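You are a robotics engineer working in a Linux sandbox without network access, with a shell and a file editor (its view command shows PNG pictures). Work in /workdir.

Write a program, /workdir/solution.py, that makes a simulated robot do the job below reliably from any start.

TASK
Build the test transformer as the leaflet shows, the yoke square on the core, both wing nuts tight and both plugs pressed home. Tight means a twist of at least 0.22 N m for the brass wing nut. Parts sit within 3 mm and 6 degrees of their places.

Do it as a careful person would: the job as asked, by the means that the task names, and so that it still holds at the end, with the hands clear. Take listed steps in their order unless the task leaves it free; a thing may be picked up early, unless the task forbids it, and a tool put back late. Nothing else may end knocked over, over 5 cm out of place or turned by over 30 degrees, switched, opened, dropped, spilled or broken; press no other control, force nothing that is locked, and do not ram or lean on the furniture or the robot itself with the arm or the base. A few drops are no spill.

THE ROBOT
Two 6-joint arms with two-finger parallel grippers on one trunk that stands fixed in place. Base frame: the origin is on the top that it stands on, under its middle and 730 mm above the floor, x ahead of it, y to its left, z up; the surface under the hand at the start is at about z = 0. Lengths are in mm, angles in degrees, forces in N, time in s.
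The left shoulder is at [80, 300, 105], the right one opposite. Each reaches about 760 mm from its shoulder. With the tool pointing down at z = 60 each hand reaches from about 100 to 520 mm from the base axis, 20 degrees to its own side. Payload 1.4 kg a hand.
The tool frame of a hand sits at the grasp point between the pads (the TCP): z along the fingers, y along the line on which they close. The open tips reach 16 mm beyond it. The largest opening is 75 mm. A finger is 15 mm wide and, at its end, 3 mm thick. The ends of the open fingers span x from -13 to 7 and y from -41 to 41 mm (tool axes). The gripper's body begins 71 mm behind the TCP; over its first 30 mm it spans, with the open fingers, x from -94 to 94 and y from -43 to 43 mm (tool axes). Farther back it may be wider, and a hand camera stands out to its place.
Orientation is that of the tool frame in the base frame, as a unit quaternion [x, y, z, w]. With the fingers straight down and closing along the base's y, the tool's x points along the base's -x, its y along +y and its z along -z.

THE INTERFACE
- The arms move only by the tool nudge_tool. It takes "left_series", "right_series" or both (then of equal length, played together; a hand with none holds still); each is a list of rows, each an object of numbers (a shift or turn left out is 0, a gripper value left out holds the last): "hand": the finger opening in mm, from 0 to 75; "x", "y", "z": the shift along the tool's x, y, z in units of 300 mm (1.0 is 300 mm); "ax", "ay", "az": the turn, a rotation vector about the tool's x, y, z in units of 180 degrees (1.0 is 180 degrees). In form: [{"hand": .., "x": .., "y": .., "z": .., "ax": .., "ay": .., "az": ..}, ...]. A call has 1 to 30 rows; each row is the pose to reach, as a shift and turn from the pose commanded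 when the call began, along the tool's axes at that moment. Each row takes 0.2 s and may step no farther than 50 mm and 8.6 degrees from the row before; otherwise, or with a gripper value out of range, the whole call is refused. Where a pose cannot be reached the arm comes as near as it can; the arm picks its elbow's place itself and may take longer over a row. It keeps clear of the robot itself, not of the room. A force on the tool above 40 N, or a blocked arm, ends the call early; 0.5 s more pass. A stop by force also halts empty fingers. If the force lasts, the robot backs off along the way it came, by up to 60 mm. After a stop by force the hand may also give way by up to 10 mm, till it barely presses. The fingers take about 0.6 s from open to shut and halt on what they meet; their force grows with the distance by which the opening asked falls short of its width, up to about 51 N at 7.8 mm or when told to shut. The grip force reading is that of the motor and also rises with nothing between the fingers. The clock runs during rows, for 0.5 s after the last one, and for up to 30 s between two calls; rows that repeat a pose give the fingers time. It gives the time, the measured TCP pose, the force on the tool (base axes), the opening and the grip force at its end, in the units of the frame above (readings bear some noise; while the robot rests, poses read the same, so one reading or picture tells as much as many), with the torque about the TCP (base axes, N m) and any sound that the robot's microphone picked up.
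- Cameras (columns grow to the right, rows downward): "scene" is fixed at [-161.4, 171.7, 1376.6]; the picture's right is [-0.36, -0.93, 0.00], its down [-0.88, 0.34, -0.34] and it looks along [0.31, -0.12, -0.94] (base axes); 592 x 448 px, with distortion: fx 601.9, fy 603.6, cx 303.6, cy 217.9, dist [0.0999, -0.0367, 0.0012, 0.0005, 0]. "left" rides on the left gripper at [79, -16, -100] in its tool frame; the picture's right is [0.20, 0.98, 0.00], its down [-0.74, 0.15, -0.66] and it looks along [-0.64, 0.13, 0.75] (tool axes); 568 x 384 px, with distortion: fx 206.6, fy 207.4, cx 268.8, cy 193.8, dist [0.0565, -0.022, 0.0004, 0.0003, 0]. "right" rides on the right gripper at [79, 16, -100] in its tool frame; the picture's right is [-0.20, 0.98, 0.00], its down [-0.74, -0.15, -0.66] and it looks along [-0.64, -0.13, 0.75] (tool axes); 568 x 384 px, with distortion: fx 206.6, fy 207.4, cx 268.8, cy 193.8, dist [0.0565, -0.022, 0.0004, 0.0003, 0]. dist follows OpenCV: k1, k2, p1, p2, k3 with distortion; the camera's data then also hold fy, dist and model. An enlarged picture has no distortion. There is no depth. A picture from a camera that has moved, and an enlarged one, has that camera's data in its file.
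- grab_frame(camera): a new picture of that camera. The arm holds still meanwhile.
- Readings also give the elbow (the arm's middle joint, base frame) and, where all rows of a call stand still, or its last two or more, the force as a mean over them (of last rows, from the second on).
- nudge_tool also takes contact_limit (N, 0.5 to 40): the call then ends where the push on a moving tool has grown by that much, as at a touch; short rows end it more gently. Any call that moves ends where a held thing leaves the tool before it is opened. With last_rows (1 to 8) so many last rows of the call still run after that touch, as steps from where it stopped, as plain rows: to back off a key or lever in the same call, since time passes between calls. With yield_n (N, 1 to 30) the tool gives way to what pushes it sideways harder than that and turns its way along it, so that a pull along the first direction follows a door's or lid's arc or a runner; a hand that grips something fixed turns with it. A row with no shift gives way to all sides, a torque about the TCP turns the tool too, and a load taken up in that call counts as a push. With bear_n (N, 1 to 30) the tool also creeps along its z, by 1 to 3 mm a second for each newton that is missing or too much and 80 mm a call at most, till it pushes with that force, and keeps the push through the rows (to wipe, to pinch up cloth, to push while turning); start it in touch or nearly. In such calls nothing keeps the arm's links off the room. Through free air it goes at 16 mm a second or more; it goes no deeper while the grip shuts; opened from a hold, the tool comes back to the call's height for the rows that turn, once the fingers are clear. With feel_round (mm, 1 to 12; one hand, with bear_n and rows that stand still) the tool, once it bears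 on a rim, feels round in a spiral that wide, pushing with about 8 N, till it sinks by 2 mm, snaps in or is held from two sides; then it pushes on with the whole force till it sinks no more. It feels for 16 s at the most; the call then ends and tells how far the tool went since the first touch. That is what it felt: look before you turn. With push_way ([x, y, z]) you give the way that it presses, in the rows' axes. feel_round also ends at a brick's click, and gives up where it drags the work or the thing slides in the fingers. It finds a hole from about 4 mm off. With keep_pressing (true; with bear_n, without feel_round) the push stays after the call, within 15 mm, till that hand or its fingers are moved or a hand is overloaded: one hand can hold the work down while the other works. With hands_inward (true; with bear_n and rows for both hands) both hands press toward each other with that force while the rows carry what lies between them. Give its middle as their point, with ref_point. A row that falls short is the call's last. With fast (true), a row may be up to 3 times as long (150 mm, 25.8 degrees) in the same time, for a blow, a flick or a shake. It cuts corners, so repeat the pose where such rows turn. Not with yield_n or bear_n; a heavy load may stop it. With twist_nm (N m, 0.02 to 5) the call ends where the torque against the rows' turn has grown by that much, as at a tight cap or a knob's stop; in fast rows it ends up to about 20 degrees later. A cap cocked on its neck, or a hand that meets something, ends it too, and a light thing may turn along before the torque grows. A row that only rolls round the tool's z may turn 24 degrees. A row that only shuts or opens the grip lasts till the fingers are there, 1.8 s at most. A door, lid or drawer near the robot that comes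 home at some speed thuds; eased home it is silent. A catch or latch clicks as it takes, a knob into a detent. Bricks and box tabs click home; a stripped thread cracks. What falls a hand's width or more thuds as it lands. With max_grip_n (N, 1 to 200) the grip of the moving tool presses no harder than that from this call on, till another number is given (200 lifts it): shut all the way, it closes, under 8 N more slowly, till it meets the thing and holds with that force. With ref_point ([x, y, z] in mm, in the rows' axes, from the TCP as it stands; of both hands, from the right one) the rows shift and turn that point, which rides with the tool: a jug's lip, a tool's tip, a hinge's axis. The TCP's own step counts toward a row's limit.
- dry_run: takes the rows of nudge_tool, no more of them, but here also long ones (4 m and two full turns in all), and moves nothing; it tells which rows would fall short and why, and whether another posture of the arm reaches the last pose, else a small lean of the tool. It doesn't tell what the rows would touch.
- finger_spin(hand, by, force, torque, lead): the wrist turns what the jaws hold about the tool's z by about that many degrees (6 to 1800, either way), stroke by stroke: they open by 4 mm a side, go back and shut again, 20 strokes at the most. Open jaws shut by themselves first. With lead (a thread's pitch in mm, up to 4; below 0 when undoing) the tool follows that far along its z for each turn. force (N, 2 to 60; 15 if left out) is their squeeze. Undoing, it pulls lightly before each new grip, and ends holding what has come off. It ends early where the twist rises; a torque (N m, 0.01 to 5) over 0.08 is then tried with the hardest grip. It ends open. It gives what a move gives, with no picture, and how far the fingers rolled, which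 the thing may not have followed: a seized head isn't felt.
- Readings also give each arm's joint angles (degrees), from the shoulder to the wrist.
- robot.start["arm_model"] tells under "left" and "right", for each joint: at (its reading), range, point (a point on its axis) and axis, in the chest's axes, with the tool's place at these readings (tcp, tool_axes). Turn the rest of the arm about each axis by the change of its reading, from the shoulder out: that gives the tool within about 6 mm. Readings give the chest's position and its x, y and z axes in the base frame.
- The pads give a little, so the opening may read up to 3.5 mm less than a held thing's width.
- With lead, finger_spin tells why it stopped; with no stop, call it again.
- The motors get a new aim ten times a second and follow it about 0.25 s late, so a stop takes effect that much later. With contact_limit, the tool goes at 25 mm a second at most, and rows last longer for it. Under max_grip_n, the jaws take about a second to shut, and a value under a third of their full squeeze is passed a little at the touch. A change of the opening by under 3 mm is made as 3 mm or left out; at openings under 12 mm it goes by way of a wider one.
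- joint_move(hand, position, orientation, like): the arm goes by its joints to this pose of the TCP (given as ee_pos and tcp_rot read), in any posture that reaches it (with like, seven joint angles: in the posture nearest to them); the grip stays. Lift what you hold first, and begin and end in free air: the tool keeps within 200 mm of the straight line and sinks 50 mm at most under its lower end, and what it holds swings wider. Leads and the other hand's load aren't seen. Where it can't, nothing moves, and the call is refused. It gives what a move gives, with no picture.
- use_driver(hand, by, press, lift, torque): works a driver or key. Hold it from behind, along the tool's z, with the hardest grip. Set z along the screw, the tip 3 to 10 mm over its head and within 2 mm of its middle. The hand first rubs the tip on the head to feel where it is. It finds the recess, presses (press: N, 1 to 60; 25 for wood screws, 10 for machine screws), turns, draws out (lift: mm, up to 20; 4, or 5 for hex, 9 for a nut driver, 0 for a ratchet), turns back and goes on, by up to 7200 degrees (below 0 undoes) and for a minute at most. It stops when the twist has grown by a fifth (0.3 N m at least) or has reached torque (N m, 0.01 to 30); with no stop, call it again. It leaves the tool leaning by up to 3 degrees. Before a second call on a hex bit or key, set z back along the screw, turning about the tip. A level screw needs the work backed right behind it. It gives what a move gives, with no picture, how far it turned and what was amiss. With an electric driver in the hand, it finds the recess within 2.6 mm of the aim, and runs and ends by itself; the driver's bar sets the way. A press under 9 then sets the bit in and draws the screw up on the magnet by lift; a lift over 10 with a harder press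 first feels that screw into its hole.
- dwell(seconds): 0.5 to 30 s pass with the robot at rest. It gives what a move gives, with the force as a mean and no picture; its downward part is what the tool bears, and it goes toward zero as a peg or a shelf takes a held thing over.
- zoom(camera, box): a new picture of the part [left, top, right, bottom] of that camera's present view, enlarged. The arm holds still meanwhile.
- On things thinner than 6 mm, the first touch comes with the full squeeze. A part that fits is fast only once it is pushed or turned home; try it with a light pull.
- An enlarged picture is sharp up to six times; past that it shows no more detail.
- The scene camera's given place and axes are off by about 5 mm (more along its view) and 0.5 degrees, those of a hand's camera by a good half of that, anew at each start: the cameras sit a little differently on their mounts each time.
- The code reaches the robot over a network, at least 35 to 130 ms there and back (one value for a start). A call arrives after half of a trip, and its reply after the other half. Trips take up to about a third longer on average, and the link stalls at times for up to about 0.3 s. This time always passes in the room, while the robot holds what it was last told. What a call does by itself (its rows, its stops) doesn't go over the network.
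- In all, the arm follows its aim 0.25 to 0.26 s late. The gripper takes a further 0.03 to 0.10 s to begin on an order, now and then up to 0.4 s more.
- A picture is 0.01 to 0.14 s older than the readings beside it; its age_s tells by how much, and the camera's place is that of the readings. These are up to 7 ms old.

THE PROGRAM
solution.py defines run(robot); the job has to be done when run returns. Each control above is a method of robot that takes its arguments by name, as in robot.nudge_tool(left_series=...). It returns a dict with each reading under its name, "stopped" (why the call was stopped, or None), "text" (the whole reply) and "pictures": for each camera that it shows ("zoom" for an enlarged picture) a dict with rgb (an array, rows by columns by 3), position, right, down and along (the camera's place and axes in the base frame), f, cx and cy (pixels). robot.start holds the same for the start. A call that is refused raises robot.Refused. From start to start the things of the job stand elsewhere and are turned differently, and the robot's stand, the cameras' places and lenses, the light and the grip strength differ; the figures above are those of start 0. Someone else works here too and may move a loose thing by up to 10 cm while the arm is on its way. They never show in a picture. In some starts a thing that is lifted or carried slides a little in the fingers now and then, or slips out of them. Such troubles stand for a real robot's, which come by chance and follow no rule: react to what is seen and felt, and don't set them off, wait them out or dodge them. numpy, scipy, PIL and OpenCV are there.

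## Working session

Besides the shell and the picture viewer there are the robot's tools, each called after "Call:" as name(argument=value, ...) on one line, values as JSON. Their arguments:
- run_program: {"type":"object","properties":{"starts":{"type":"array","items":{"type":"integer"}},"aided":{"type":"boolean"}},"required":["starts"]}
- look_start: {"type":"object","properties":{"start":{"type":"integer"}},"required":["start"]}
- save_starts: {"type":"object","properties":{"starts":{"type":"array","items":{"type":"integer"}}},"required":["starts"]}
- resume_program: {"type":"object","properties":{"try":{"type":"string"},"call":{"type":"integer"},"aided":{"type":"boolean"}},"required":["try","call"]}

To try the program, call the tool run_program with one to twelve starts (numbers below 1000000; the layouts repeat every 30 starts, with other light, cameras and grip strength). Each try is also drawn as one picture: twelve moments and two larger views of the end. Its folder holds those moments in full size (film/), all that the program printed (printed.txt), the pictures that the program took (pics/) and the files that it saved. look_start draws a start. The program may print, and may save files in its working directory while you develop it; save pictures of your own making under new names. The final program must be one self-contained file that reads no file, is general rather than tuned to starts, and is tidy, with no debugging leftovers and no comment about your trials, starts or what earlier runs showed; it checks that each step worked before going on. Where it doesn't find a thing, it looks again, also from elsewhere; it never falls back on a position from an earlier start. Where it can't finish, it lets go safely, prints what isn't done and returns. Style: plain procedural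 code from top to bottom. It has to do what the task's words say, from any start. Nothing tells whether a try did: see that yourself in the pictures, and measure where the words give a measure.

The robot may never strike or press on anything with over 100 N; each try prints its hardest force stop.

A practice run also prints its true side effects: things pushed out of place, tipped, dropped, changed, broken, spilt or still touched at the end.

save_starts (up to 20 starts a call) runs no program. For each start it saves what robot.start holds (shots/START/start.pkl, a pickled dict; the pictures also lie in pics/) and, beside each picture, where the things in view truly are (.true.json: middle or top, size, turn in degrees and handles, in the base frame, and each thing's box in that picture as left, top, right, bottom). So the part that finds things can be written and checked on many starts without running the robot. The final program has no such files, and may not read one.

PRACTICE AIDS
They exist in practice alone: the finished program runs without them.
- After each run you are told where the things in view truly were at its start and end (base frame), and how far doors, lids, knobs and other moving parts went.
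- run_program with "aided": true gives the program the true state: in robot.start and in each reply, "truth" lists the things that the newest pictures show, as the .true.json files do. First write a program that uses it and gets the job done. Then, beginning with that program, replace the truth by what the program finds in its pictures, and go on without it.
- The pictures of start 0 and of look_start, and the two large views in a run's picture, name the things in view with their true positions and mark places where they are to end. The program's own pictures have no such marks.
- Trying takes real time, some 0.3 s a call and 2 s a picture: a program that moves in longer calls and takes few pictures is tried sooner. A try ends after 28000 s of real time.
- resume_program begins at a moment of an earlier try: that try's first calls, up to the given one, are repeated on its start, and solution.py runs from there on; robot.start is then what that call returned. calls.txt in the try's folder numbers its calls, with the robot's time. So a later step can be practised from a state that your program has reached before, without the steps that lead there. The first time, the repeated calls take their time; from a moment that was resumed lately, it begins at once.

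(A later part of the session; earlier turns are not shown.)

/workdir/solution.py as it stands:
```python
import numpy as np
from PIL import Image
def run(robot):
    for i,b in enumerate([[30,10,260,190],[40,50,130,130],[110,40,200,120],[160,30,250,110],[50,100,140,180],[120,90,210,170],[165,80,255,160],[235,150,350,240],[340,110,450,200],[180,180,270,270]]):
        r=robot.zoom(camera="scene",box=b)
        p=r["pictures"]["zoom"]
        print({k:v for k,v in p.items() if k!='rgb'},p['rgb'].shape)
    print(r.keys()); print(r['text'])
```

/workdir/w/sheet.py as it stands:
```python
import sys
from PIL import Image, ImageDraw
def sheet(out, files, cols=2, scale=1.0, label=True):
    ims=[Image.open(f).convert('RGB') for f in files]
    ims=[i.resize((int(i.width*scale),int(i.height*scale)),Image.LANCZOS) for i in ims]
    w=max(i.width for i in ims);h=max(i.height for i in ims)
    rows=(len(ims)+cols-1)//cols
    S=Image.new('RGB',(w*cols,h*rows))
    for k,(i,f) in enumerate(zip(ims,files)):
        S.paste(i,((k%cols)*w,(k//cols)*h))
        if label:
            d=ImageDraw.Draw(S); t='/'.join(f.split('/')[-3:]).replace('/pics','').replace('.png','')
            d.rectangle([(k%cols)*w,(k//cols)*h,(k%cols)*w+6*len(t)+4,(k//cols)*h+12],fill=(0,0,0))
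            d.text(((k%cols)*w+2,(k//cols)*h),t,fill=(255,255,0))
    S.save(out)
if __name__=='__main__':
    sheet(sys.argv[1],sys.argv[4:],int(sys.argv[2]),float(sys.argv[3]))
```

View /workdir/w/a.png

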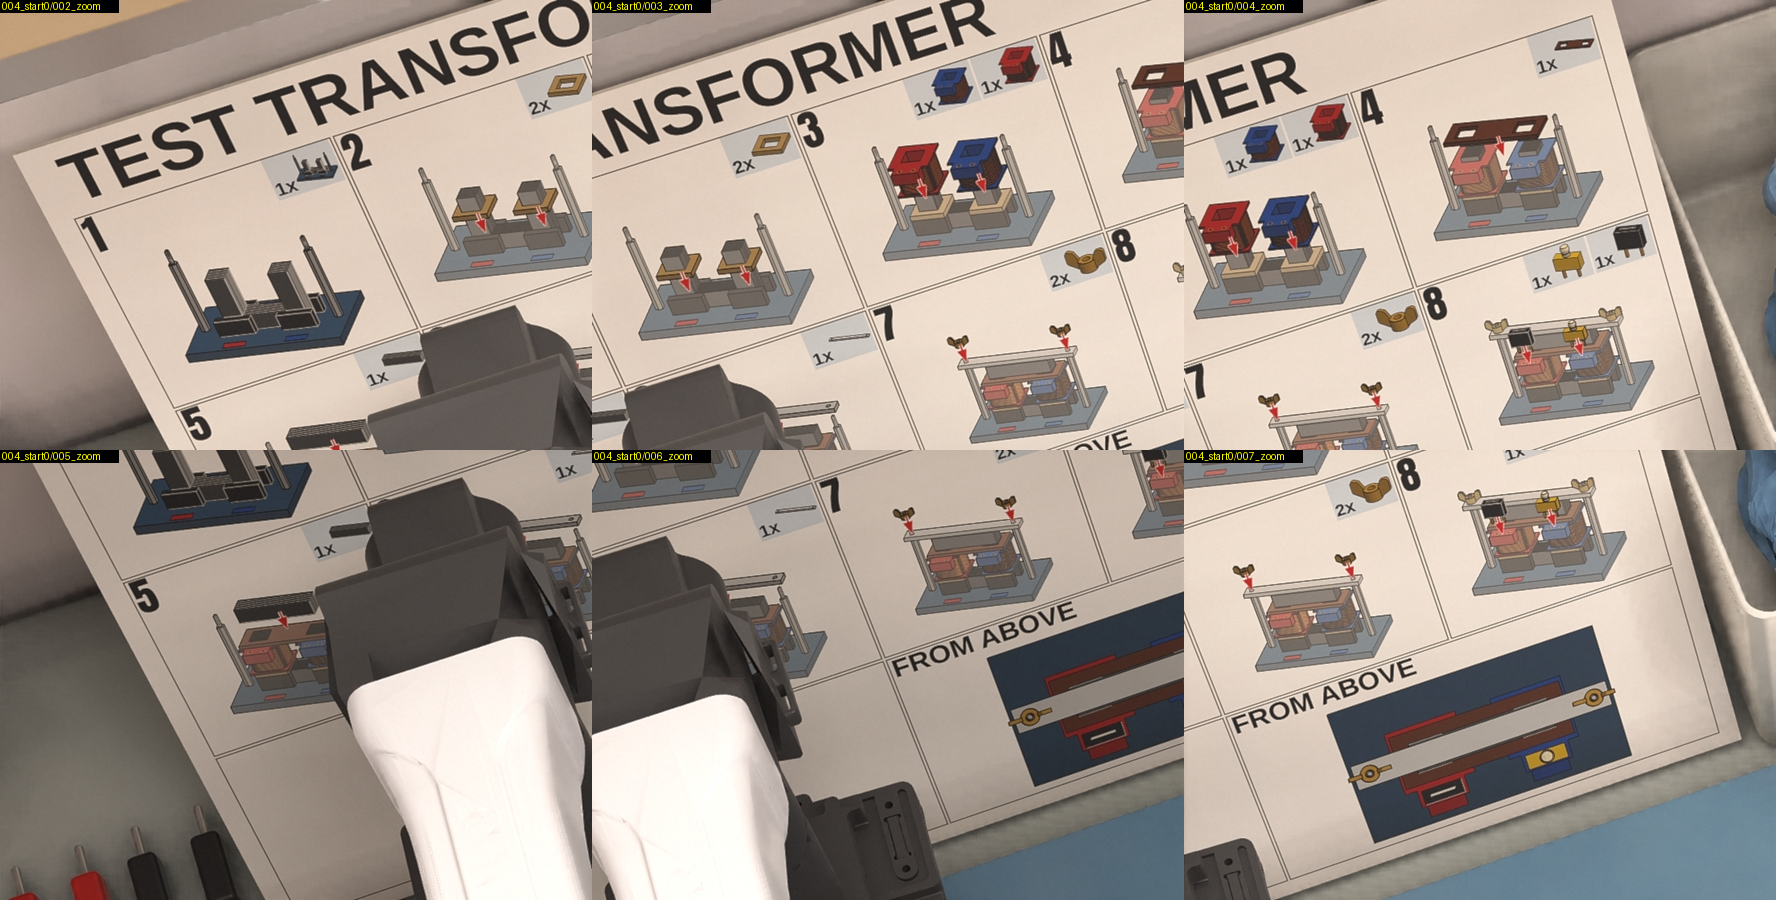

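View /workdir/w/b.png

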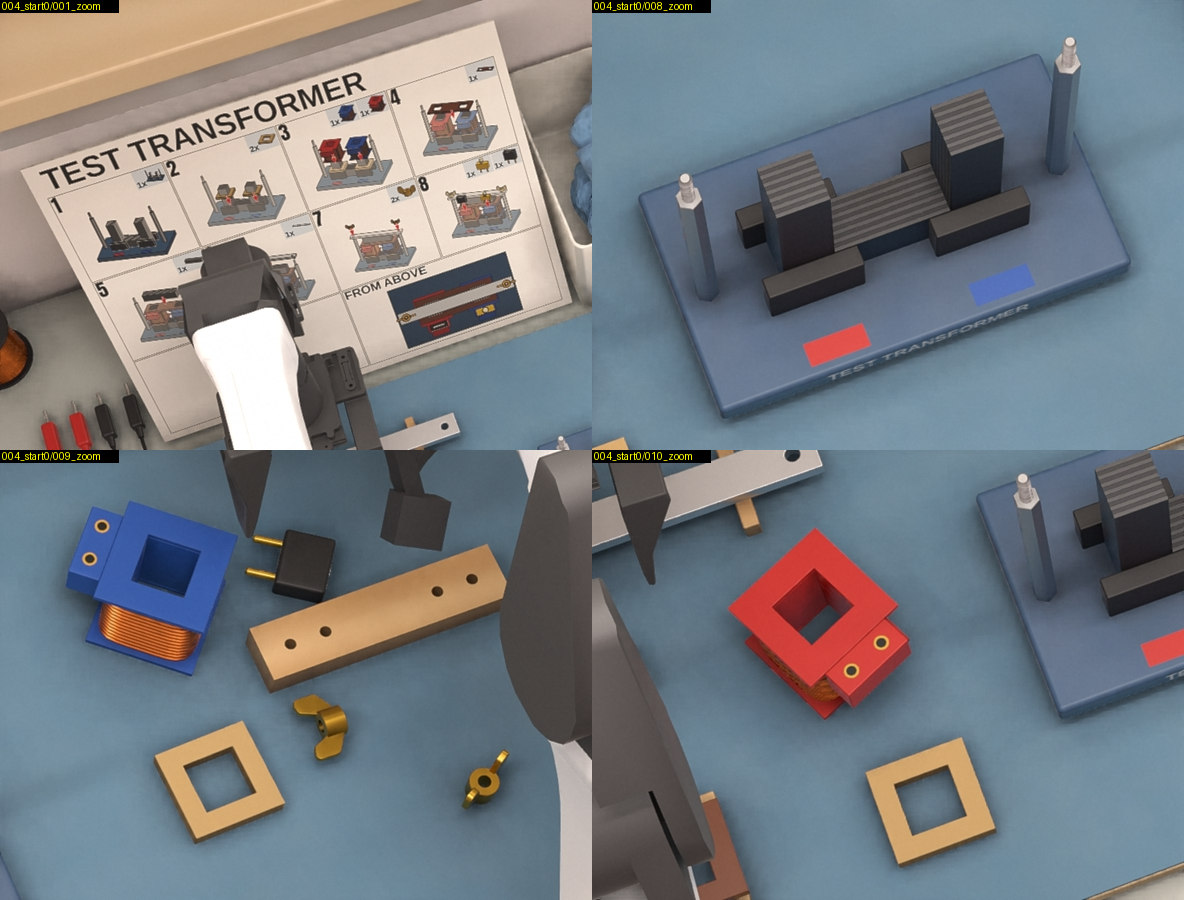

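```bash
cd /workdir; python3 - <<'EOF'
import json
seen=set()
for s in range(30):
    for cam in ['scene','left','right']:
        j=json.load(open(f'shots/{s}/pics/000_{cam}.true.json'))
        for k in j:
            if k not in ('things','time_s'): print(s,k,j[k])
        for t in j['things']:
            if t['name'] not in seen:
                seen.add(t['name']); print(s,t)
EOF
python3 w/sheet.py w/a.png 3 1 shots/{2,3,4,5,6,7,8,10,12}/pics/000_scene.png; python3 w/sheet.py w/b.png 3 1 shots/{13,17,18,20,21,24,25,11,28}/pics/000_scene.png
```

```text
0 {'name': 'fibre spacer', 'centre': [270.0, 175.0, 14.0], 'size': [48.0, 48.0, 8.0], 'yaw': -90.0, 'tilt': 0, 'foot_top_z': [10.0, 18.0], 'box': [220, 238, 247, 264]}
0 {'name': 'red coil', 'centre': [358.0, 192.0, 35.0], 'size': [56.0, 72.0, 50.0], 'yaw': -65.0, 'tilt': 0, 'foot_top_z': [10.0, 60.0], 'box': [193, 196, 229, 234]}
0 {'name': 'blue coil', 'centre': [422.0, -224.0, 35.0], 'size': [56.0, 72.0, 50.0], 'yaw': 139.0, 'tilt': 0, 'foot_top_z': [10.0, 60.0], 'box': [349, 120, 384, 155]}
0 {'name': 'insulating plate', 'centre': [280.0, 335.0, 25.0], 'size': [136.0, 48.0, 6.0], 'yaw': -90.0, 'tilt': 0, 'foot_top_z': [22.0, 28.0], 'box': [134, 250, 197, 290]}
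0 {'name': 'iron yoke', 'centre': [380.0, 335.0, 23.0], 'size': [110.0, 26.0, 26.0], 'yaw': -86.0, 'tilt': 0, 'foot_top_z': [10.0, 36.0], 'box': [141, 218, 175, 242]}
0 {'name': 'clamp bar', 'centre': [455.0, 270.0, 26.0], 'size': [204.0, 22.0, 8.0], 'yaw': -90.0, 'tilt': 0, 'foot_top_z': [22.0, 30.0], 'box': [155, 175, 212, 202]}
0 {'name': 'brass wing nut', 'centre': [327.0, -280.0, 18.0], 'size': [34.0, 15.0, 20.0], 'yaw': 179.0, 'tilt': 90, 'foot_top_z': [10.0, 25.0], 'box': [394, 159, 405, 172]}
0 {'name': 'bridging plug', 'centre': [415.0, -301.0, 17.0], 'size': [32.0, 13.0, 41.0], 'yaw': -35.0, 'tilt': 90, 'foot_top_z': [10.0, 23.0], 'box': [384, 126, 403, 141]}
0 {'name': 'lamp plug', 'centre': [492.0, -114.0, 17.0], 'size': [32.0, 13.0, 49.0], 'yaw': 30.0, 'tilt': 90, 'foot_top_z': [10.0, 23.0], 'box': [304, 124, 320, 140]}
0 {'name': 'black measuring lead', 'centre': [461.0, 472.0, 2.0], 'corners': [[563.0, 458.0, 7.0], [563.0, 486.0, 7.0], [369.0, 483.0, 2.0], [369.0, 462.0, 2.0]], 'top_z': 7.0, 'box': [72, 185, 106, 262]}
0 {'name': 'yellow measuring lead', 'centre': [462.0, -472.0, 2.0], 'corners': [[563.0, -486.0, 7.0], [563.0, -458.0, 7.0], [374.0, -460.0, 2.0], [374.0, -482.0, 2.0]], 'top_z': 7.0}
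0 {'name': 'transformer leaflet', 'centre': [645.0, 228.0, 133.0], 'size': [420.0, 193.0, 265.0], 'yaw': -90.0, 'tilt': 0, 'foot_top_z': [0.0, 265.0], 'box': [32, 15, 256, 187]}
0 {'name': 'red measuring lead', 'centre': [461.0, 525.0, 2.0], 'corners': [[563.0, 511.0, 7.0], [563.0, 539.0, 7.0], [368.0, 536.0, 2.0], [369.0, 514.0, 2.0]], 'top_z': 7.0, 'box': [50, 192, 84, 270]}
0 {'name': 'blue measuring lead', 'centre': [461.0, -525.0, 2.0], 'corners': [[563.0, -539.0, 7.0], [563.0, -511.0, 7.0], [370.0, -515.0, 2.0], [369.0, -536.0, 2.0]], 'top_z': 7.0, 'box': [452, 58, 469, 86]}
2 {'name': 'yellow test plug', 'centre': [592.0, -408.0, 7.0], 'size': [13.0, 13.0, 62.0], 'yaw': -90.0, 'tilt': 90, 'foot_top_z': [0.0, 13.0]}
3 {'name': 'washing basket', 'centre': [593.0, -190.0, 60.0], 'size': [300.0, 210.0, 120.0], 'yaw': -90.0, 'tilt': 0, 'foot_top_z': [0.0, 120.0], 'box': [309, 8, 453, 145]}
3 {'name': 'blue antistatic t-shirt', 'centre': [585.0, -167.0, 49.0], 'corners': [[670.0, -268.0, 7.0], [648.0, -92.0, 67.0], [496.0, -96.0, 9.0], [512.0, -307.0, 15.0]], 'top_z': 150.0, 'own_corners': [[493.0, -176.0, 10.0], [595.0, -148.0, 7.0], [504.0, -296.0, 17.0], [517.0, -108.0, 6.0]], 'lies_open': 0.12, 'neck': [693.0, -199.0, 10.0], 'box': [328, 23, 429, 111]}
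3 {'name': 'red test plug', 'centre': [542.0, 461.0, 7.0], 'size': [13.0, 13.0, 62.0], 'yaw': -90.0, 'tilt': 90, 'foot_top_z': [0.0, 13.0], 'box': [96, 42, 107, 60]}
5 {'name': 'black test plug', 'centre': [592.0, 408.0, 7.0], 'size': [13.0, 13.0, 62.0], 'yaw': -90.0, 'tilt': 90, 'foot_top_z': [0.0, 13.0]}
5 {'name': 'transformer stand', 'centre': [345.0, -50.0, 89.0], 'size': [210.0, 120.0, 158.0], 'yaw': -90.0, 'tilt': 0, 'foot_top_z': [10.0, 168.0], 'box': [237, 178, 322, 297]}
10 {'name': 'transformer kit board', 'centre': [365.0, 100.0, 13.0], 'size': [880.0, 330.0, 26.0], 'yaw': -90.0, 'tilt': 0, 'foot_top_z': [0.0, 26.0], 'box': [214, 100, 484, 426]}
15 {'name': 'blue test plug', 'centre': [542.0, -461.0, 7.0], 'size': [13.0, 13.0, 62.0], 'yaw': -90.0, 'tilt': 90, 'foot_top_z': [0.0, 13.0], 'box': [520, 28, 530, 47]}
```

View /workdir/w/a.png

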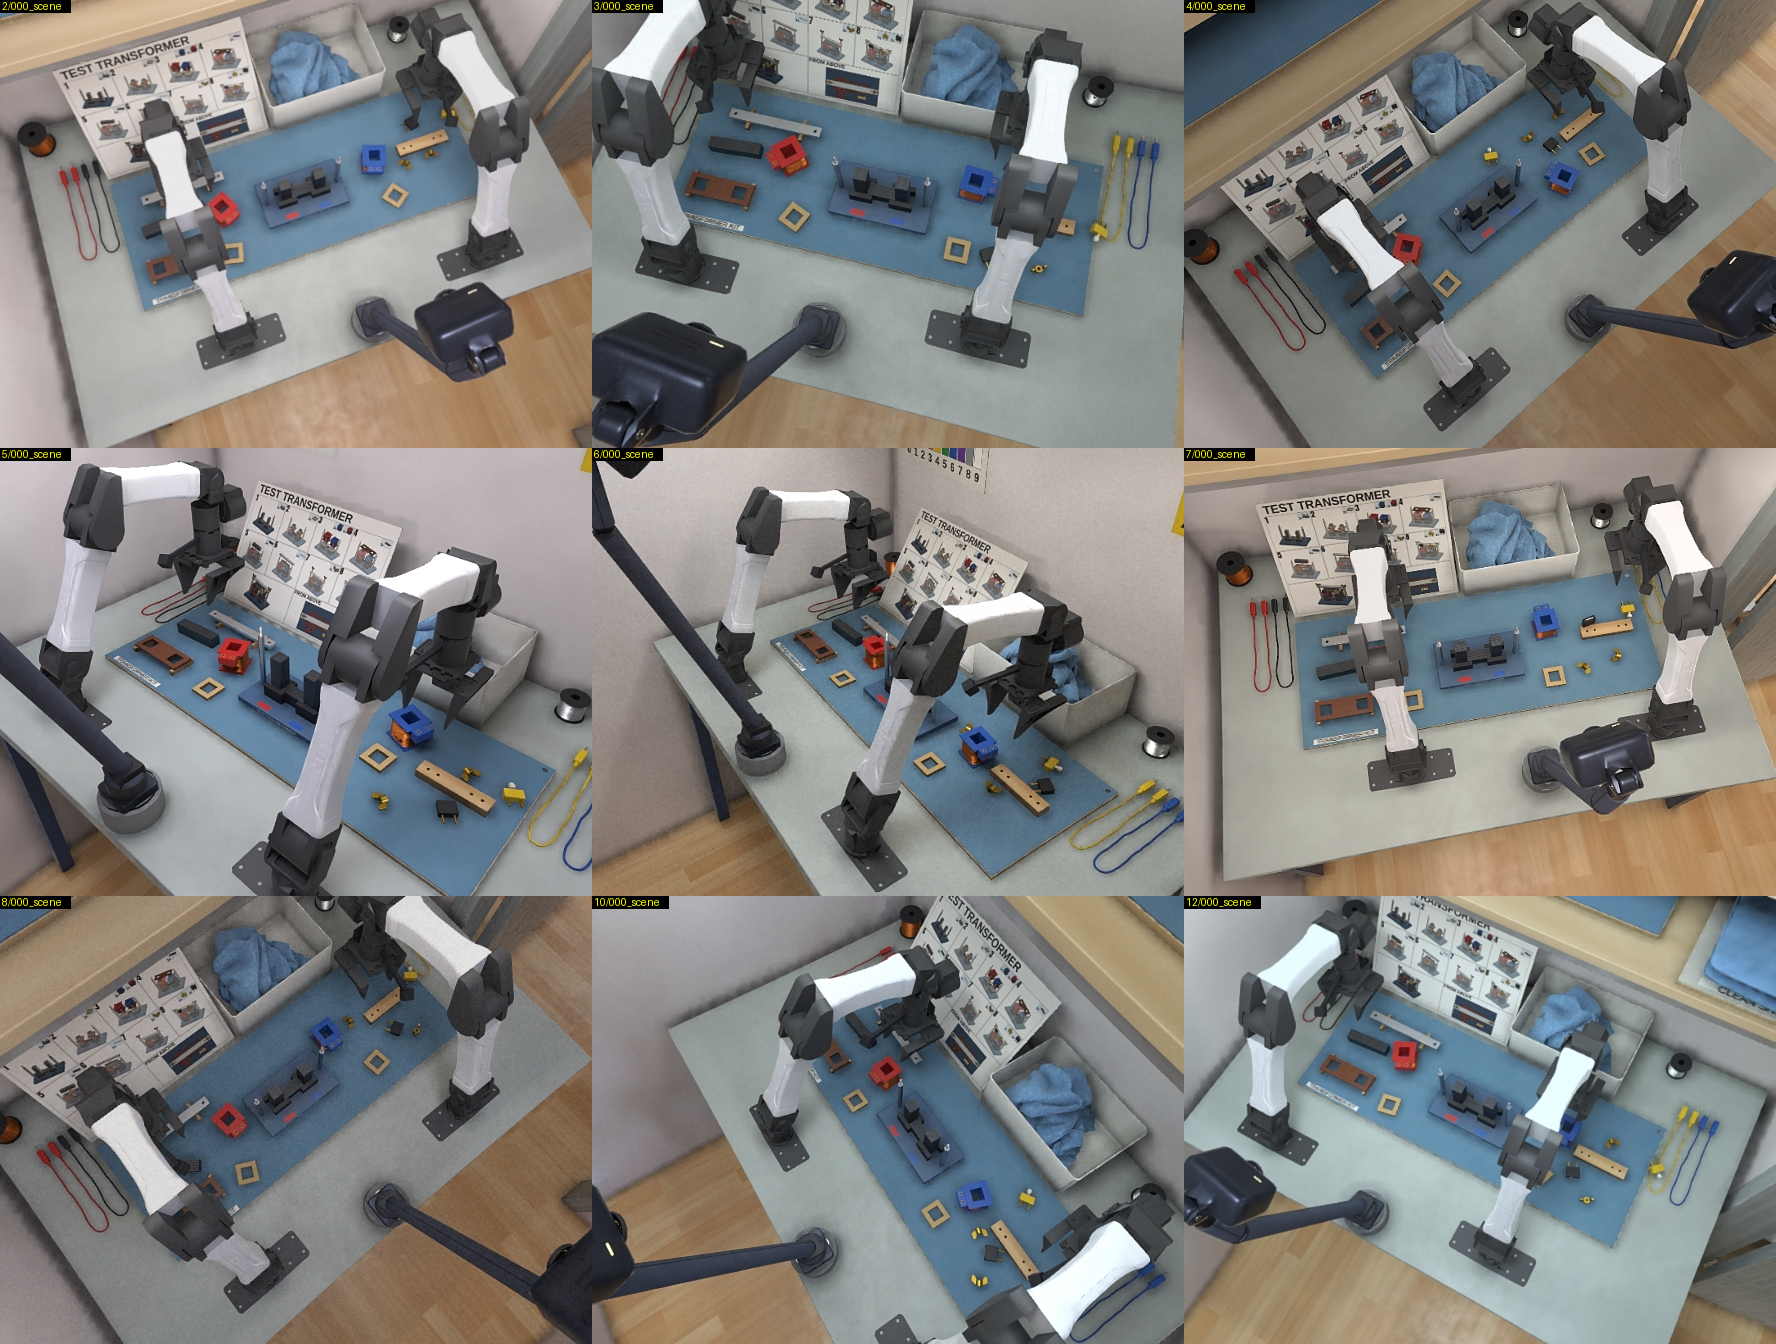

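View /workdir/w/b.png

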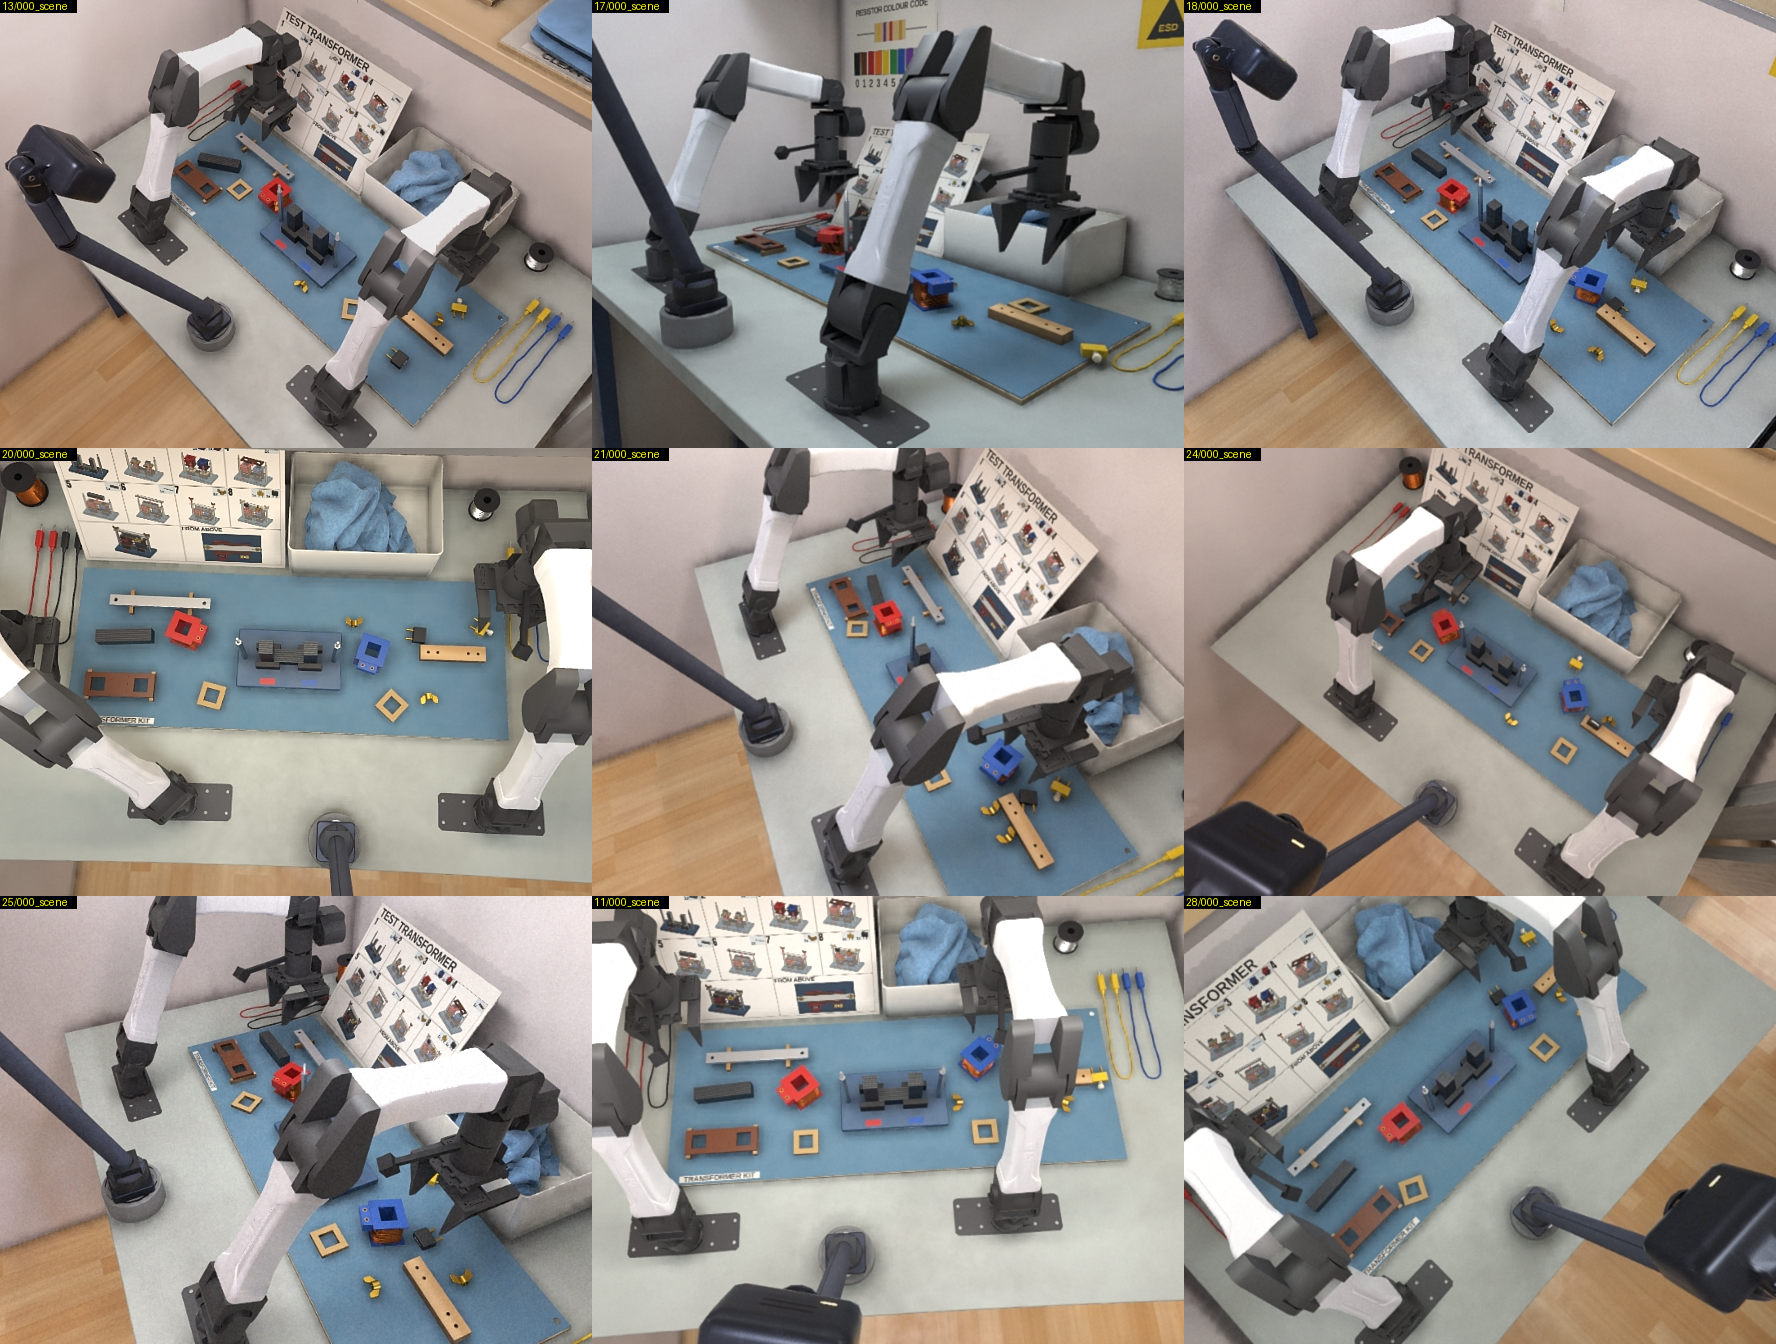

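```bash
cd /workdir; cat > w/base0.py <<'EOF'
import numpy as np, pickle, time
from scipy.spatial.transform import Rotation as Rot
LOG=[]
S={}
def T_of(p,R):
    T=np.eye(4);T[:3,:3]=R;T[:3,3]=p;return T
def rot(axis,deg):
    v=np.zeros(3);v['xyz'.index(axis)]=np.radians(deg);return Rot.from_rotvec(v).as_matrix()
DOWN=np.diag([-1.,1,-1])
def read(side,r=None):
    r=r or S['r']
    return T_of(r[side+'_ee_pos'],Rot.from_quat(r[side+'_tcp_rot']).as_matrix())
def call(name,**k):
    t=time.time()
    r=getattr(S['robot'],name)(**k)
    if 'left_ee_pos' in r: S['r']=r
    LOG.append((name,k,{a:b for a,b in r.items() if a!='pictures'},{c:{a:b for a,b in p.items() if a!='rgb'} for c,p in r.get('pictures',{}).items()},time.time()-t, {s:S['cmd'][s].copy() for s in S['cmd']}))
    return r
def row(D,hand=None):
    v=Rot.from_matrix(D[:3,:3]).as_rotvec()/np.pi
    d=dict(x=D[0,3]/300,y=D[1,3]/300,z=D[2,3]/300,ax=v[0],ay=v[1],az=v[2])
    if hand is not None: d['hand']=hand
    return {k:float(x) for k,x in d.items()}
def interp(A,B,t):
    v=Rot.from_matrix(A[:3,:3].T@B[:3,:3]).as_rotvec()
    return T_of(A[:3,3]*(1-t)+B[:3,3]*t,A[:3,:3]@Rot.from_rotvec(v*t).as_matrix())
def move(side,B,step=30,hold=1,hand=None,**k):
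    A=S['cmd'][side]
    n=int(max(1,np.ceil(np.linalg.norm(B[:3,3]-A[:3,3])/step),np.ceil(np.degrees(Rot.from_matrix(A[:3,:3].T@B[:3,:3]).magnitude())/8)))
    P=[interp(A,B,(i+1)/n) for i in range(n)]+[B]*hold
    while P:
        part,P=P[:30],P[30:]
        Ai=np.linalg.inv(S['cmd'][side])
        S['cmd'][side]=part[-1]
        r=call('nudge_tool',**{side+'_series':[row(Ai@p,hand) for p in part]},**k)
    return r
def err(side):
    A=S['cmd'][side];B=read(side)
    return np.round(B[:3,3]-A[:3,3],1),np.round(np.degrees(Rot.from_matrix(B[:3,:3]@A[:3,:3].T).as_rotvec()),2)
def jm(side,B,**k):
    S['cmd'][side]=B
    return call('joint_move',hand=side,position=[float(x) for x in B[:3,3]],orientation=[float(x) for x in Rot.from_matrix(B[:3,:3]).as_quat()],**k)
def begin(robot):
    S['robot']=robot;S['r']=robot.start;S['cmd']={s:read(s) for s in('left','right')}
def save():
    pickle.dump(LOG,open('log.pkl','wb'))
EOF
cat > w/e1.py <<'EOF'
def run(robot):
    begin(robot)
    try:
        r=jm('left',T_of([380,280,260],DOWN)); print(r['text'],list(r['pictures']),err('left'))
        r=jm('right',T_of([380,-280,200],DOWN)); print(err('right'))
        r=move('left',T_of([400,0,240],rot('z',-30)@DOWN)); print(r['text'],list(r['pictures']),err('left'))
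        call('grab_frame',camera='left')
        r=call('dry_run',left_series=[row(T_of([0,0,-300],np.eye(3)))]); print(r['text'])
        r=call('dwell',seconds=1); print(r['text'],err('left'))
        for d in [(1,0,0),(1,0,0),(1,0,0),(1,0,0),(-1,0,0),(-1,0,0),(-1,0,0),(-1,0,0),(0,1,0),(0,1,0),(0,1,0),(0,1,0),(0,-1,0),(0,-1,0),(0,-1,0),(0,-1,0),(0,0,1),(0,0,1),(0,0,1),(0,0,1),(0,0,-1),(0,0,-1),(0,0,-1),(0,0,-1)]:
            B=S['cmd']['left'].copy();B[:3,3]+=np.array(d)*2
            r=move('left',B); print(d,r['left_ee_pos'],err('left'),r['left_ft_force'],r['left_joint angles'],list(r['pictures']),round(LOG[-1][4],2))
    finally: save()
EOF
cat w/base0.py w/e1.py > solution.py
```

```text
(no output)
```

Call:
run_program(starts=[0])

```text
start 0: the program crashed; ended at 0 s after 1 calls; force stops 0; side effects: none; picture: runs/005_start0/film.png
truly, at the start (base frame, mm): fibre spacer middle [270.0, 175.0, 14.0], turned -90.0 degrees; red coil middle [358.0, 192.0, 35.0], turned -65.0 degrees; fibre spacer middle [319.0, -221.0, 14.0], turned 92.0 degrees; blue coil middle [422.0, -224.0, 35.0], turned 139.0 degrees; insulating plate middle [280.0, 335.0, 25.0], turned -90.0 degrees; iron yoke middle [380.0, 335.0, 23.0], turned -86.0 degrees; clamp bar middle [455.0, 270.0, 26.0], turned -90.0 degrees; brass wing nut middle [327.0, -280.0, 18.0], turned 179.0 degrees; brass wing nut middle [270.0, -340.0, 20.0], turned -60.0 degrees; bridging plug middle [415.0, -301.0, 17.0], turned -35.0 degrees; lamp plug middle [492.0, -114.0, 17.0], turned 30.0 degrees; black measuring lead middle [461.0, 472.0, 2.0]; yellow measuring lead middle [462.0, -472.0, 2.0]; transformer leaflet middle [645.0, 228.0, 133.0], turned -90.0 degrees; red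 measuring lead middle [461.0, 525.0, 2.0]; blue measuring lead middle [461.0, -525.0, 2.0]
truly, at the end (base frame, mm): fibre spacer middle [270.0, 175.0, 14.0], turned -90.0 degrees; red coil middle [358.0, 192.0, 35.0], turned -65.0 degrees; fibre spacer middle [319.0, -221.0, 14.0], turned 92.0 degrees; blue coil middle [422.0, -224.0, 35.0], turned 139.0 degrees; insulating plate middle [280.0, 335.0, 25.0], turned -90.0 degrees; iron yoke middle [380.0, 335.0, 23.0], turned -86.0 degrees; clamp bar middle [455.0, 270.0, 26.0], turned -90.0 degrees; brass wing nut middle [327.0, -280.0, 18.0], turned 179.0 degrees; brass wing nut middle [270.0, -340.0, 20.0], turned -60.0 degrees; bridging plug middle [415.0, -301.0, 17.0], turned -35.0 degrees; lamp plug middle [492.0, -114.0, 17.0], turned 30.0 degrees; black measuring lead middle [461.0, 472.0, 2.0]; yellow measuring lead middle [462.0, -472.0, 2.0]; transformer leaflet middle [645.0, 228.0, 133.0], turned -90.0 degrees; red measuring lead middle [461.0, 525.0, 2.0]; blue measuring lead middle [461.0, -525.0, 2.0]
Traceback (most recent call last):
  File "solution.py", line 50, in run
    r=jm('left',T_of([380,280,260],DOWN)); print(r['text'],list(r['pictures']),err('left'))
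  File "solution.py", line 42, in jm
    return call('joint_move',hand=side,position=[float(x) for x in B[:3,3]],orientation=[float(x) for x in Rot.from_matrix(B[:3,:3]).as_quat()],**k)
  File "solution.py", line 15, in call
    r=getattr(S['robot'],name)(**k)
Refused: it found no way there; nothing moved
```

```bash
cd /workdir; d=$(ls -d runs/* | tail -1); ls $d $d/pics; cat $d/printed.txt
```

```text
runs/005_start0:
film
film.png
log.pkl
pics
printed.txt
solution.py

runs/005_start0/pics:
000_left.json
000_left.png
000_right.json
000_right.png
000_scene.json
000_scene.png
Traceback (most recent call last):
  File "solution.py", line 50, in run
    r=jm('left',T_of([380,280,260],DOWN)); print(r['text'],list(r['pictures']),err('left'))
  File "solution.py", line 42, in jm
    return call('joint_move',hand=side,position=[float(x) for x in B[:3,3]],orientation=[float(x) for x in Rot.from_matrix(B[:3,:3]).as_quat()],**k)
  File "solution.py", line 15, in call
    r=getattr(S['robot'],name)(**k)
Refused: it found no way there; nothing moved
```

```bash
cd /workdir; cat > w/kin0.py <<'EOF'
import pickle, numpy as np
from scipy.spatial.transform import Rotation as Rot
from scipy.optimize import least_squares
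np.set_printoptions(precision=2,suppress=True,linewidth=160)
def fk(m,q,full=False):
    T=np.eye(4); pts=[];axs=[]
    for i in range(7):
        a=np.array(m['axis'][i]);p=np.array(m['point'][i])
        if not a.any(): continue
        a=a/np.linalg.norm(a)
        pts.append(T[:3,:3]@p+T[:3,3]);axs.append(T[:3,:3]@a)
        R=Rot.from_rotvec(a*np.radians(q[i]-m['at'][i])).as_matrix()
        D=np.eye(4);D[:3,:3]=R;D[:3,3]=p-R@p
        T=T@D
    E=np.eye(4);E[:3,:3]=np.array(m['tool_axes']).T;E[:3,3]=m['tcp']
    E=T@E
    if full: return E,np.array(pts),np.array(axs)
    return E
if __name__=='__main__':
  for s in [0,1,20]:
    d=pickle.load(open(f'shots/{s}/start.pkl','rb'))
    for side in ['left','right']:
        m=d['arm_model'][side]
        E,p,a=fk(m,[0,0,0,90,0,90,0],True)
        print(s,side,m['range']);print(E[:3]);print(np.c_[p,a])
EOF
python3 w/kin0.py | head -80
```

```text
0 left [[-148.0, 173.0], [-88.0, 118.0], [0.0, 0.0], [2.0, 175.0], [-88.0, 88.0], [2.0, 178.0], [-118.0, 118.0]]
[[ -0.    -0.     1.   565.33]
 [ -0.     1.     0.   300.04]
 [ -1.    -0.     0.   279.97]]
[[ 60.   300.   -40.9    0.     0.    -1.  ]
 [ 80.   299.95   0.    -0.     1.     0.  ]
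 [ 80.04 300.01 264.03  -0.     1.    -0.  ]
 [325.02 299.94 323.99  -0.     1.     0.  ]
 [398.98 300.04 363.51   0.    -0.     1.  ]
 [434.33 300.   324.01  -1.    -0.    -0.  ]]
0 right [[-148.0, 173.0], [-88.0, 118.0], [0.0, 0.0], [2.0, 175.0], [-88.0, 88.0], [2.0, 178.0], [-118.0, 118.0]]
[[  -0.      0.      1.    565.29]
 [  -0.      1.     -0.   -299.97]
 [  -1.     -0.     -0.    279.97]]
[[  60.   -300.    -40.9     0.      0.      1.  ]
 [  80.   -299.99    0.      0.      1.      0.  ]
 [  79.93 -299.95  264.05    0.      1.     -0.  ]
 [ 325.   -299.98  324.02    0.      1.     -0.  ]
 [ 399.01 -300.03  363.45   -0.     -0.     -1.  ]
 [ 434.34 -300.02  323.96    1.     -0.     -0.  ]]
1 left [[-148.0, 173.0], [-88.0, 118.0], [0.0, 0.0], [2.0, 175.0], [-88.0, 88.0], [2.0, 178.0], [-118.0, 118.0]]
[[  0.     0.     1.   565.19]
 [ -0.     1.    -0.   300.01]
 [ -1.    -0.    -0.   280.12]]
[[ 60.   300.   -40.9    0.     0.    -1.  ]
 [ 80.   299.96   0.     0.     1.     0.  ]
 [ 79.95 299.97 264.07   0.     1.     0.  ]
 [324.91 299.99 324.07   0.     1.     0.  ]
 [398.89 299.99 363.63  -0.     0.     1.  ]
 [434.25 299.99 324.14  -1.     0.     0.  ]]
1 right [[-148.0, 173.0], [-88.0, 118.0], [0.0, 0.0], [2.0, 175.0], [-88.0, 88.0], [2.0, 178.0], [-118.0, 118.0]]
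[[   0.     -0.      1.    565.29]
 [  -0.      1.      0.   -300.  ]
 [  -1.      0.      0.    280.01]]
[[  60.   -300.    -40.9     0.      0.      1.  ]
 [  80.   -299.94   -0.     -0.      1.      0.  ]
 [  79.98 -299.93  264.01   -0.      1.     -0.  ]
 [ 325.02 -299.94  324.03   -0.      1.     -0.  ]
 [ 398.96 -300.    363.48    0.     -0.     -1.  ]
 [ 434.25 -299.97  324.05    1.      0.      0.  ]]
20 left [[-148.0, 173.0], [-88.0, 118.0], [0.0, 0.0], [2.0, 175.0], [-88.0, 88.0], [2.0, 178.0], [-118.0, 118.0]]
[[ -0.     0.     1.   565.28]
 [ -0.     1.    -0.   300.  ]
 [ -1.    -0.    -0.   279.87]]
[[ 60.   300.   -40.9    0.     0.    -1.  ]
 [ 79.98 299.97  -0.     0.     1.     0.  ]
 [ 80.02 300.   264.06   0.     1.     0.  ]
 [325.01 299.91 323.99   0.     1.     0.  ]
 [398.95 299.98 363.51   0.    -0.     1.  ]
 [434.31 299.95 323.98  -1.     0.     0.  ]]
20 right [[-148.0, 173.0], [-88.0, 118.0], [0.0, 0.0], [2.0, 175.0], [-88.0, 88.0], [2.0, 178.0], [-118.0, 118.0]]
[[  -0.      0.      1.    565.33]
 [  -0.      1.      0.   -299.97]
 [  -1.     -0.     -0.    280.11]]
[[  60.   -300.    -40.9     0.      0.      1.  ]
 [  80.   -299.95    0.      0.      1.      0.  ]
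 [  80.05 -300.02  264.      0.      1.      0.  ]
 [ 324.98 -300.01  324.05    0.      1.      0.  ]
 [ 399.02 -299.99  363.61   -0.     -0.     -1.  ]
 [ 434.31 -299.95  324.09    1.      0.     -0.  ]]
```

```bash
cd /workdir; cat > w/kin.py <<'EOF'
BASE={'left':np.array([60.,300,105]),'right':np.array([60.,-300,105])}
SIGN={'left':-1,'right':1}
TOOL0=np.array([[0.,0,1],[0,1,0],[-1,0,0]])
QLO=np.array([-140,-88,-88,-88,-88,-118.]);QHI=np.array([140,118,85,88,88,118.])
def rx(a):
    c,s=np.cos(np.radians(a)),np.sin(np.radians(a));return np.array([[1,0,0],[0,c,-s],[0,s,c]])
def ry(a):
    c,s=np.cos(np.radians(a)),np.sin(np.radians(a));return np.array([[c,0,s],[0,1,0],[-s,0,c]])
def rz(a):
    c,s=np.cos(np.radians(a)),np.sin(np.radians(a));return np.array([[c,-s,0],[s,c,0],[0,0,1]])
def joints(side,r=None):
    a=(r or S['r'])[side+'_joint angles'];s=SIGN[side]
    return np.array([s*a[0],a[1],a[3]-90,a[4],-s*(a[5]-90),s*a[6]])
def chain(side,q):
    R=rz(q[0]);p=BASE[side].copy();F=[T_of(p,R)]
    for off,turn in (((20,0,0),ry(q[1])),((0,0,264),ry(q[2])),((245,0,60),ry(q[3])),((74,0,0),rz(q[4])),((35.3,0,0),rx(q[5])),((131,0,-44),TOOL0)):
        p=p+R@off;R=R@turn;F.append(T_of(p,R))
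    return F
def fk(side,q): return chain(side,q)[-1]
def ik(side,T):
    R6=T[:3,:3]@TOOL0.T
    w=T[:3,3]-R6@(166.3,0,-44)-BASE[side]
    yaw=np.degrees(np.arctan2(w[1],w[0]))
    M=rz(-yaw)@R6
    pitch=np.degrees(np.arctan2(-M[2,0],M[0,0]));sd=np.degrees(np.arcsin(np.clip(M[1,0],-1,1)));roll=np.degrees(np.arctan2(-M[1,2],M[1,1]))
    r=np.hypot(w[0],w[1])-20-74*np.cos(np.radians(pitch));z=w[2]+74*np.sin(np.radians(pitch))
    L=np.hypot(245,60);d=np.hypot(r,z)
    c=(264**2+d*d-L*L)/(2*264*d)
    if abs(c)>1: return None
    sh=np.degrees(np.arctan2(r,z)-np.arccos(c))
    fore=np.degrees(np.arctan2(60,245)-np.arctan2(z-264*np.cos(np.radians(sh)),r-264*np.sin(np.radians(sh))))
    return np.array([yaw,sh,fore-sh,pitch-fore,sd,roll])
def margin(q): return -99 if q is None else min((q-QLO).min(),(QHI-q).min())
def tool(head,tilt=0,lean=0):
    return rz(head)@ry(-tilt)@rx(lean)@DOWN
def jmove(side,B,step=30,hold=1,hand=None,**k):
    qa=ik(side,S['cmd'][side]);qb=ik(side,B)
    assert margin(qb)>0,(side,qb)
    fine=[fk(side,qa+(qb-qa)*t) for t in np.linspace(0,1,21)]
    n=max(max(np.linalg.norm(b[:3,3]-a[:3,3])/step,np.degrees(Rot.from_matrix(a[:3,:3].T@b[:3,:3]).magnitude())/8) for a,b in zip(fine,fine[1:]))
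    n=int(max(1,np.ceil(n*20)))
    P=[fk(side,qa+(qb-qa)*(i+1)/n) for i in range(n)]+[B]*hold
    return play(side,P,hand,**k)
def play(side,P,hand=None,**k):
    while P:
        part,P=P[:30],P[30:]
        Ai=np.linalg.inv(S['cmd'][side])
        S['cmd'][side]=part[-1]
        r=call('nudge_tool',**{side+'_series':[row(Ai@p,hand) for p in part]},**k)
        if r['stopped']: print('STOPPED',r['stopped'])
    return r
EOF
cat w/base0.py w/kin.py > w/l0.py; cat > /tmp/t.py <<'EOF'
import sys; sys.path.insert(0,'w')
from l0 import *
np.set_printoptions(precision=2,suppress=True,linewidth=160)
for s in [0,20]:
    d=pickle.load(open(f'shots/{s}/start.pkl','rb'))
    for side in ['left','right']:
        q=joints(side,d);print(q,ik(side,read(side,d)),fk(side,q)[:3,3],d[side+'_ee_pos'])
for r in [250,300,350,400,450,500]:
    out=[]
    for z in [25,60,100,140,190,250]:
        for t in range(-40,80):
            q=ik('left',T_of([60+r,300,z],tool(0,t)))
            if margin(q)>1: break
        out.append(t)
    print(r,out)
EOF
python3 /tmp/t.py
```

```text
[ -0.4  25.1 -11.7  77.2  -0.2  -0.4] [ -0.45  25.05 -11.53  77.05  -0.23  -0.45] [397.7  296.75 105.83] [397.6, 296.3, 105.4]
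[  0.5  26.  -16.5  81.8  -0.5   0.3] [  0.49  26.02 -16.5   81.85  -0.45   0.15] [ 397.83 -298.27  121.79] [397.6, -298.3, 121.7]
[48.7 24.6 -8.  73.   0.4 48.6] [48.74 24.61 -7.99 73.02  0.46 48.63] [268.24 588.8   92.28] [267.8, 589.0, 92.2]
[  0.4  26.  -16.4  81.7   0.3   0.5] [  0.42  25.94 -16.29  81.61   0.24   0.53] [ 397.85 -296.39  121.35] [397.8, -296.4, 121.2]
250 [-35, -28, -19, -8, 4, 19]
300 [-27, -21, -13, -5, 6, 19]
350 [-19, -14, -7, 0, 9, 21]
400 [-11, -6, -1, 5, 14, 25]
450 [-2, 2, 7, 12, 20, 30]
500 [9, 12, 16, 21, 28, 38]
```

```bash
cd /workdir; cat >> w/kin.py <<'EOF'
import cv2
def project(pic,P):
    c=(np.atleast_2d(P)-pic['position'])@np.array([pic['right'],pic['down'],pic['along']]).T
    u=c[:,:2]/c[:,2:]
    if 'dist' in pic:
        k1,k2,p1,p2,k3=pic['dist'];r2=(u**2).sum(1,keepdims=True);x,y=u[:,:1],u[:,1:]
        u=u*(1+k1*r2+k2*r2**2)+np.c_[2*p1*x*y+p2*(r2+2*x*x),p1*(r2+2*y*y)+2*p2*x*y]
    return u*[pic['f'],pic.get('fy',pic['f'])]+[pic['cx'],pic['cy']]
def zoom_at(cam,pic,P,rad):
    u=project(pic,P)[0];d=(np.array(P)-pic['position'])@pic['along']
    h,w=pic['rgb'].shape[:2]
    hh=min(max(rad*pic['f']/d,h/12),h/2-1);ww=hh*w/h
    cx=np.clip(u[0],ww,w-ww);cy=np.clip(u[1],hh,h-hh)
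    return call('zoom',camera=cam,box=[int(cx-ww),int(cy-hh),int(cx+ww),int(cy+hh)])
def grab(cam):
    r=call('grab_frame',camera=cam)
    return r['pictures'][cam]
EOF
cat > w/e1.py <<'EOF'
def run(robot):
    begin(robot)
    try:
        r=jmove('left',T_of([350,280,200],tool(0,12))); print(r['text'],list(r['pictures']),err('left'))
        r=jmove('right',T_of([350,-280,200],tool(0,12))); print(err('right'))
        r=jmove('left',T_of([300,30,230],tool(-20,22))); print(list(r['pictures']),err('left'))
        p=grab('left'); zoom_at('left',p,[345,0,60],130)
        r=call('dry_run',left_series=[row(T_of([0,0,-300],np.eye(3)))]); print(r['text'])
        r=call('dwell',seconds=1); print(r['text'],err('left'))
        for d in [(1,0,0)]*5+[(-1,0,0)]*5+[(0,1,0)]*5+[(0,-1,0)]*5+[(0,0,1)]*5+[(0,0,-1)]*5:
            B=S['cmd']['left'].copy();B[:3,3]+=np.array(d)*2
            r=move('left',B); print(d,r['left_ee_pos'],*err('left'),r['left_ft_force'],r['left_joint angles'],list(r['pictures']),round(LOG[-1][4],2),r['time'])
        r=jmove('left',T_of([350,200,200],tool(-20,22)))
        r=jmove('left',T_of([250,100,200],tool(-40,12)))
        r=jmove('right',T_of([250,-100,200],tool(90,42)))
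        p=grab('right'); zoom_at('right',p,[250,100,280],130)
        for h in (-90,-140,0,50):
            B=T_of([250,100,200],rz(-40)@ry(-12)@rz(h+40)@DOWN)
            r=jmove('left',B)
            p=grab('right'); zoom_at('right',p,[250,100,280],130)
            p=grab('scene'); zoom_at('scene',p,[250,100,280],130)
    finally: save()
EOF
cat w/base0.py w/kin.py w/e1.py > solution.py
```

```text
(no output)
```

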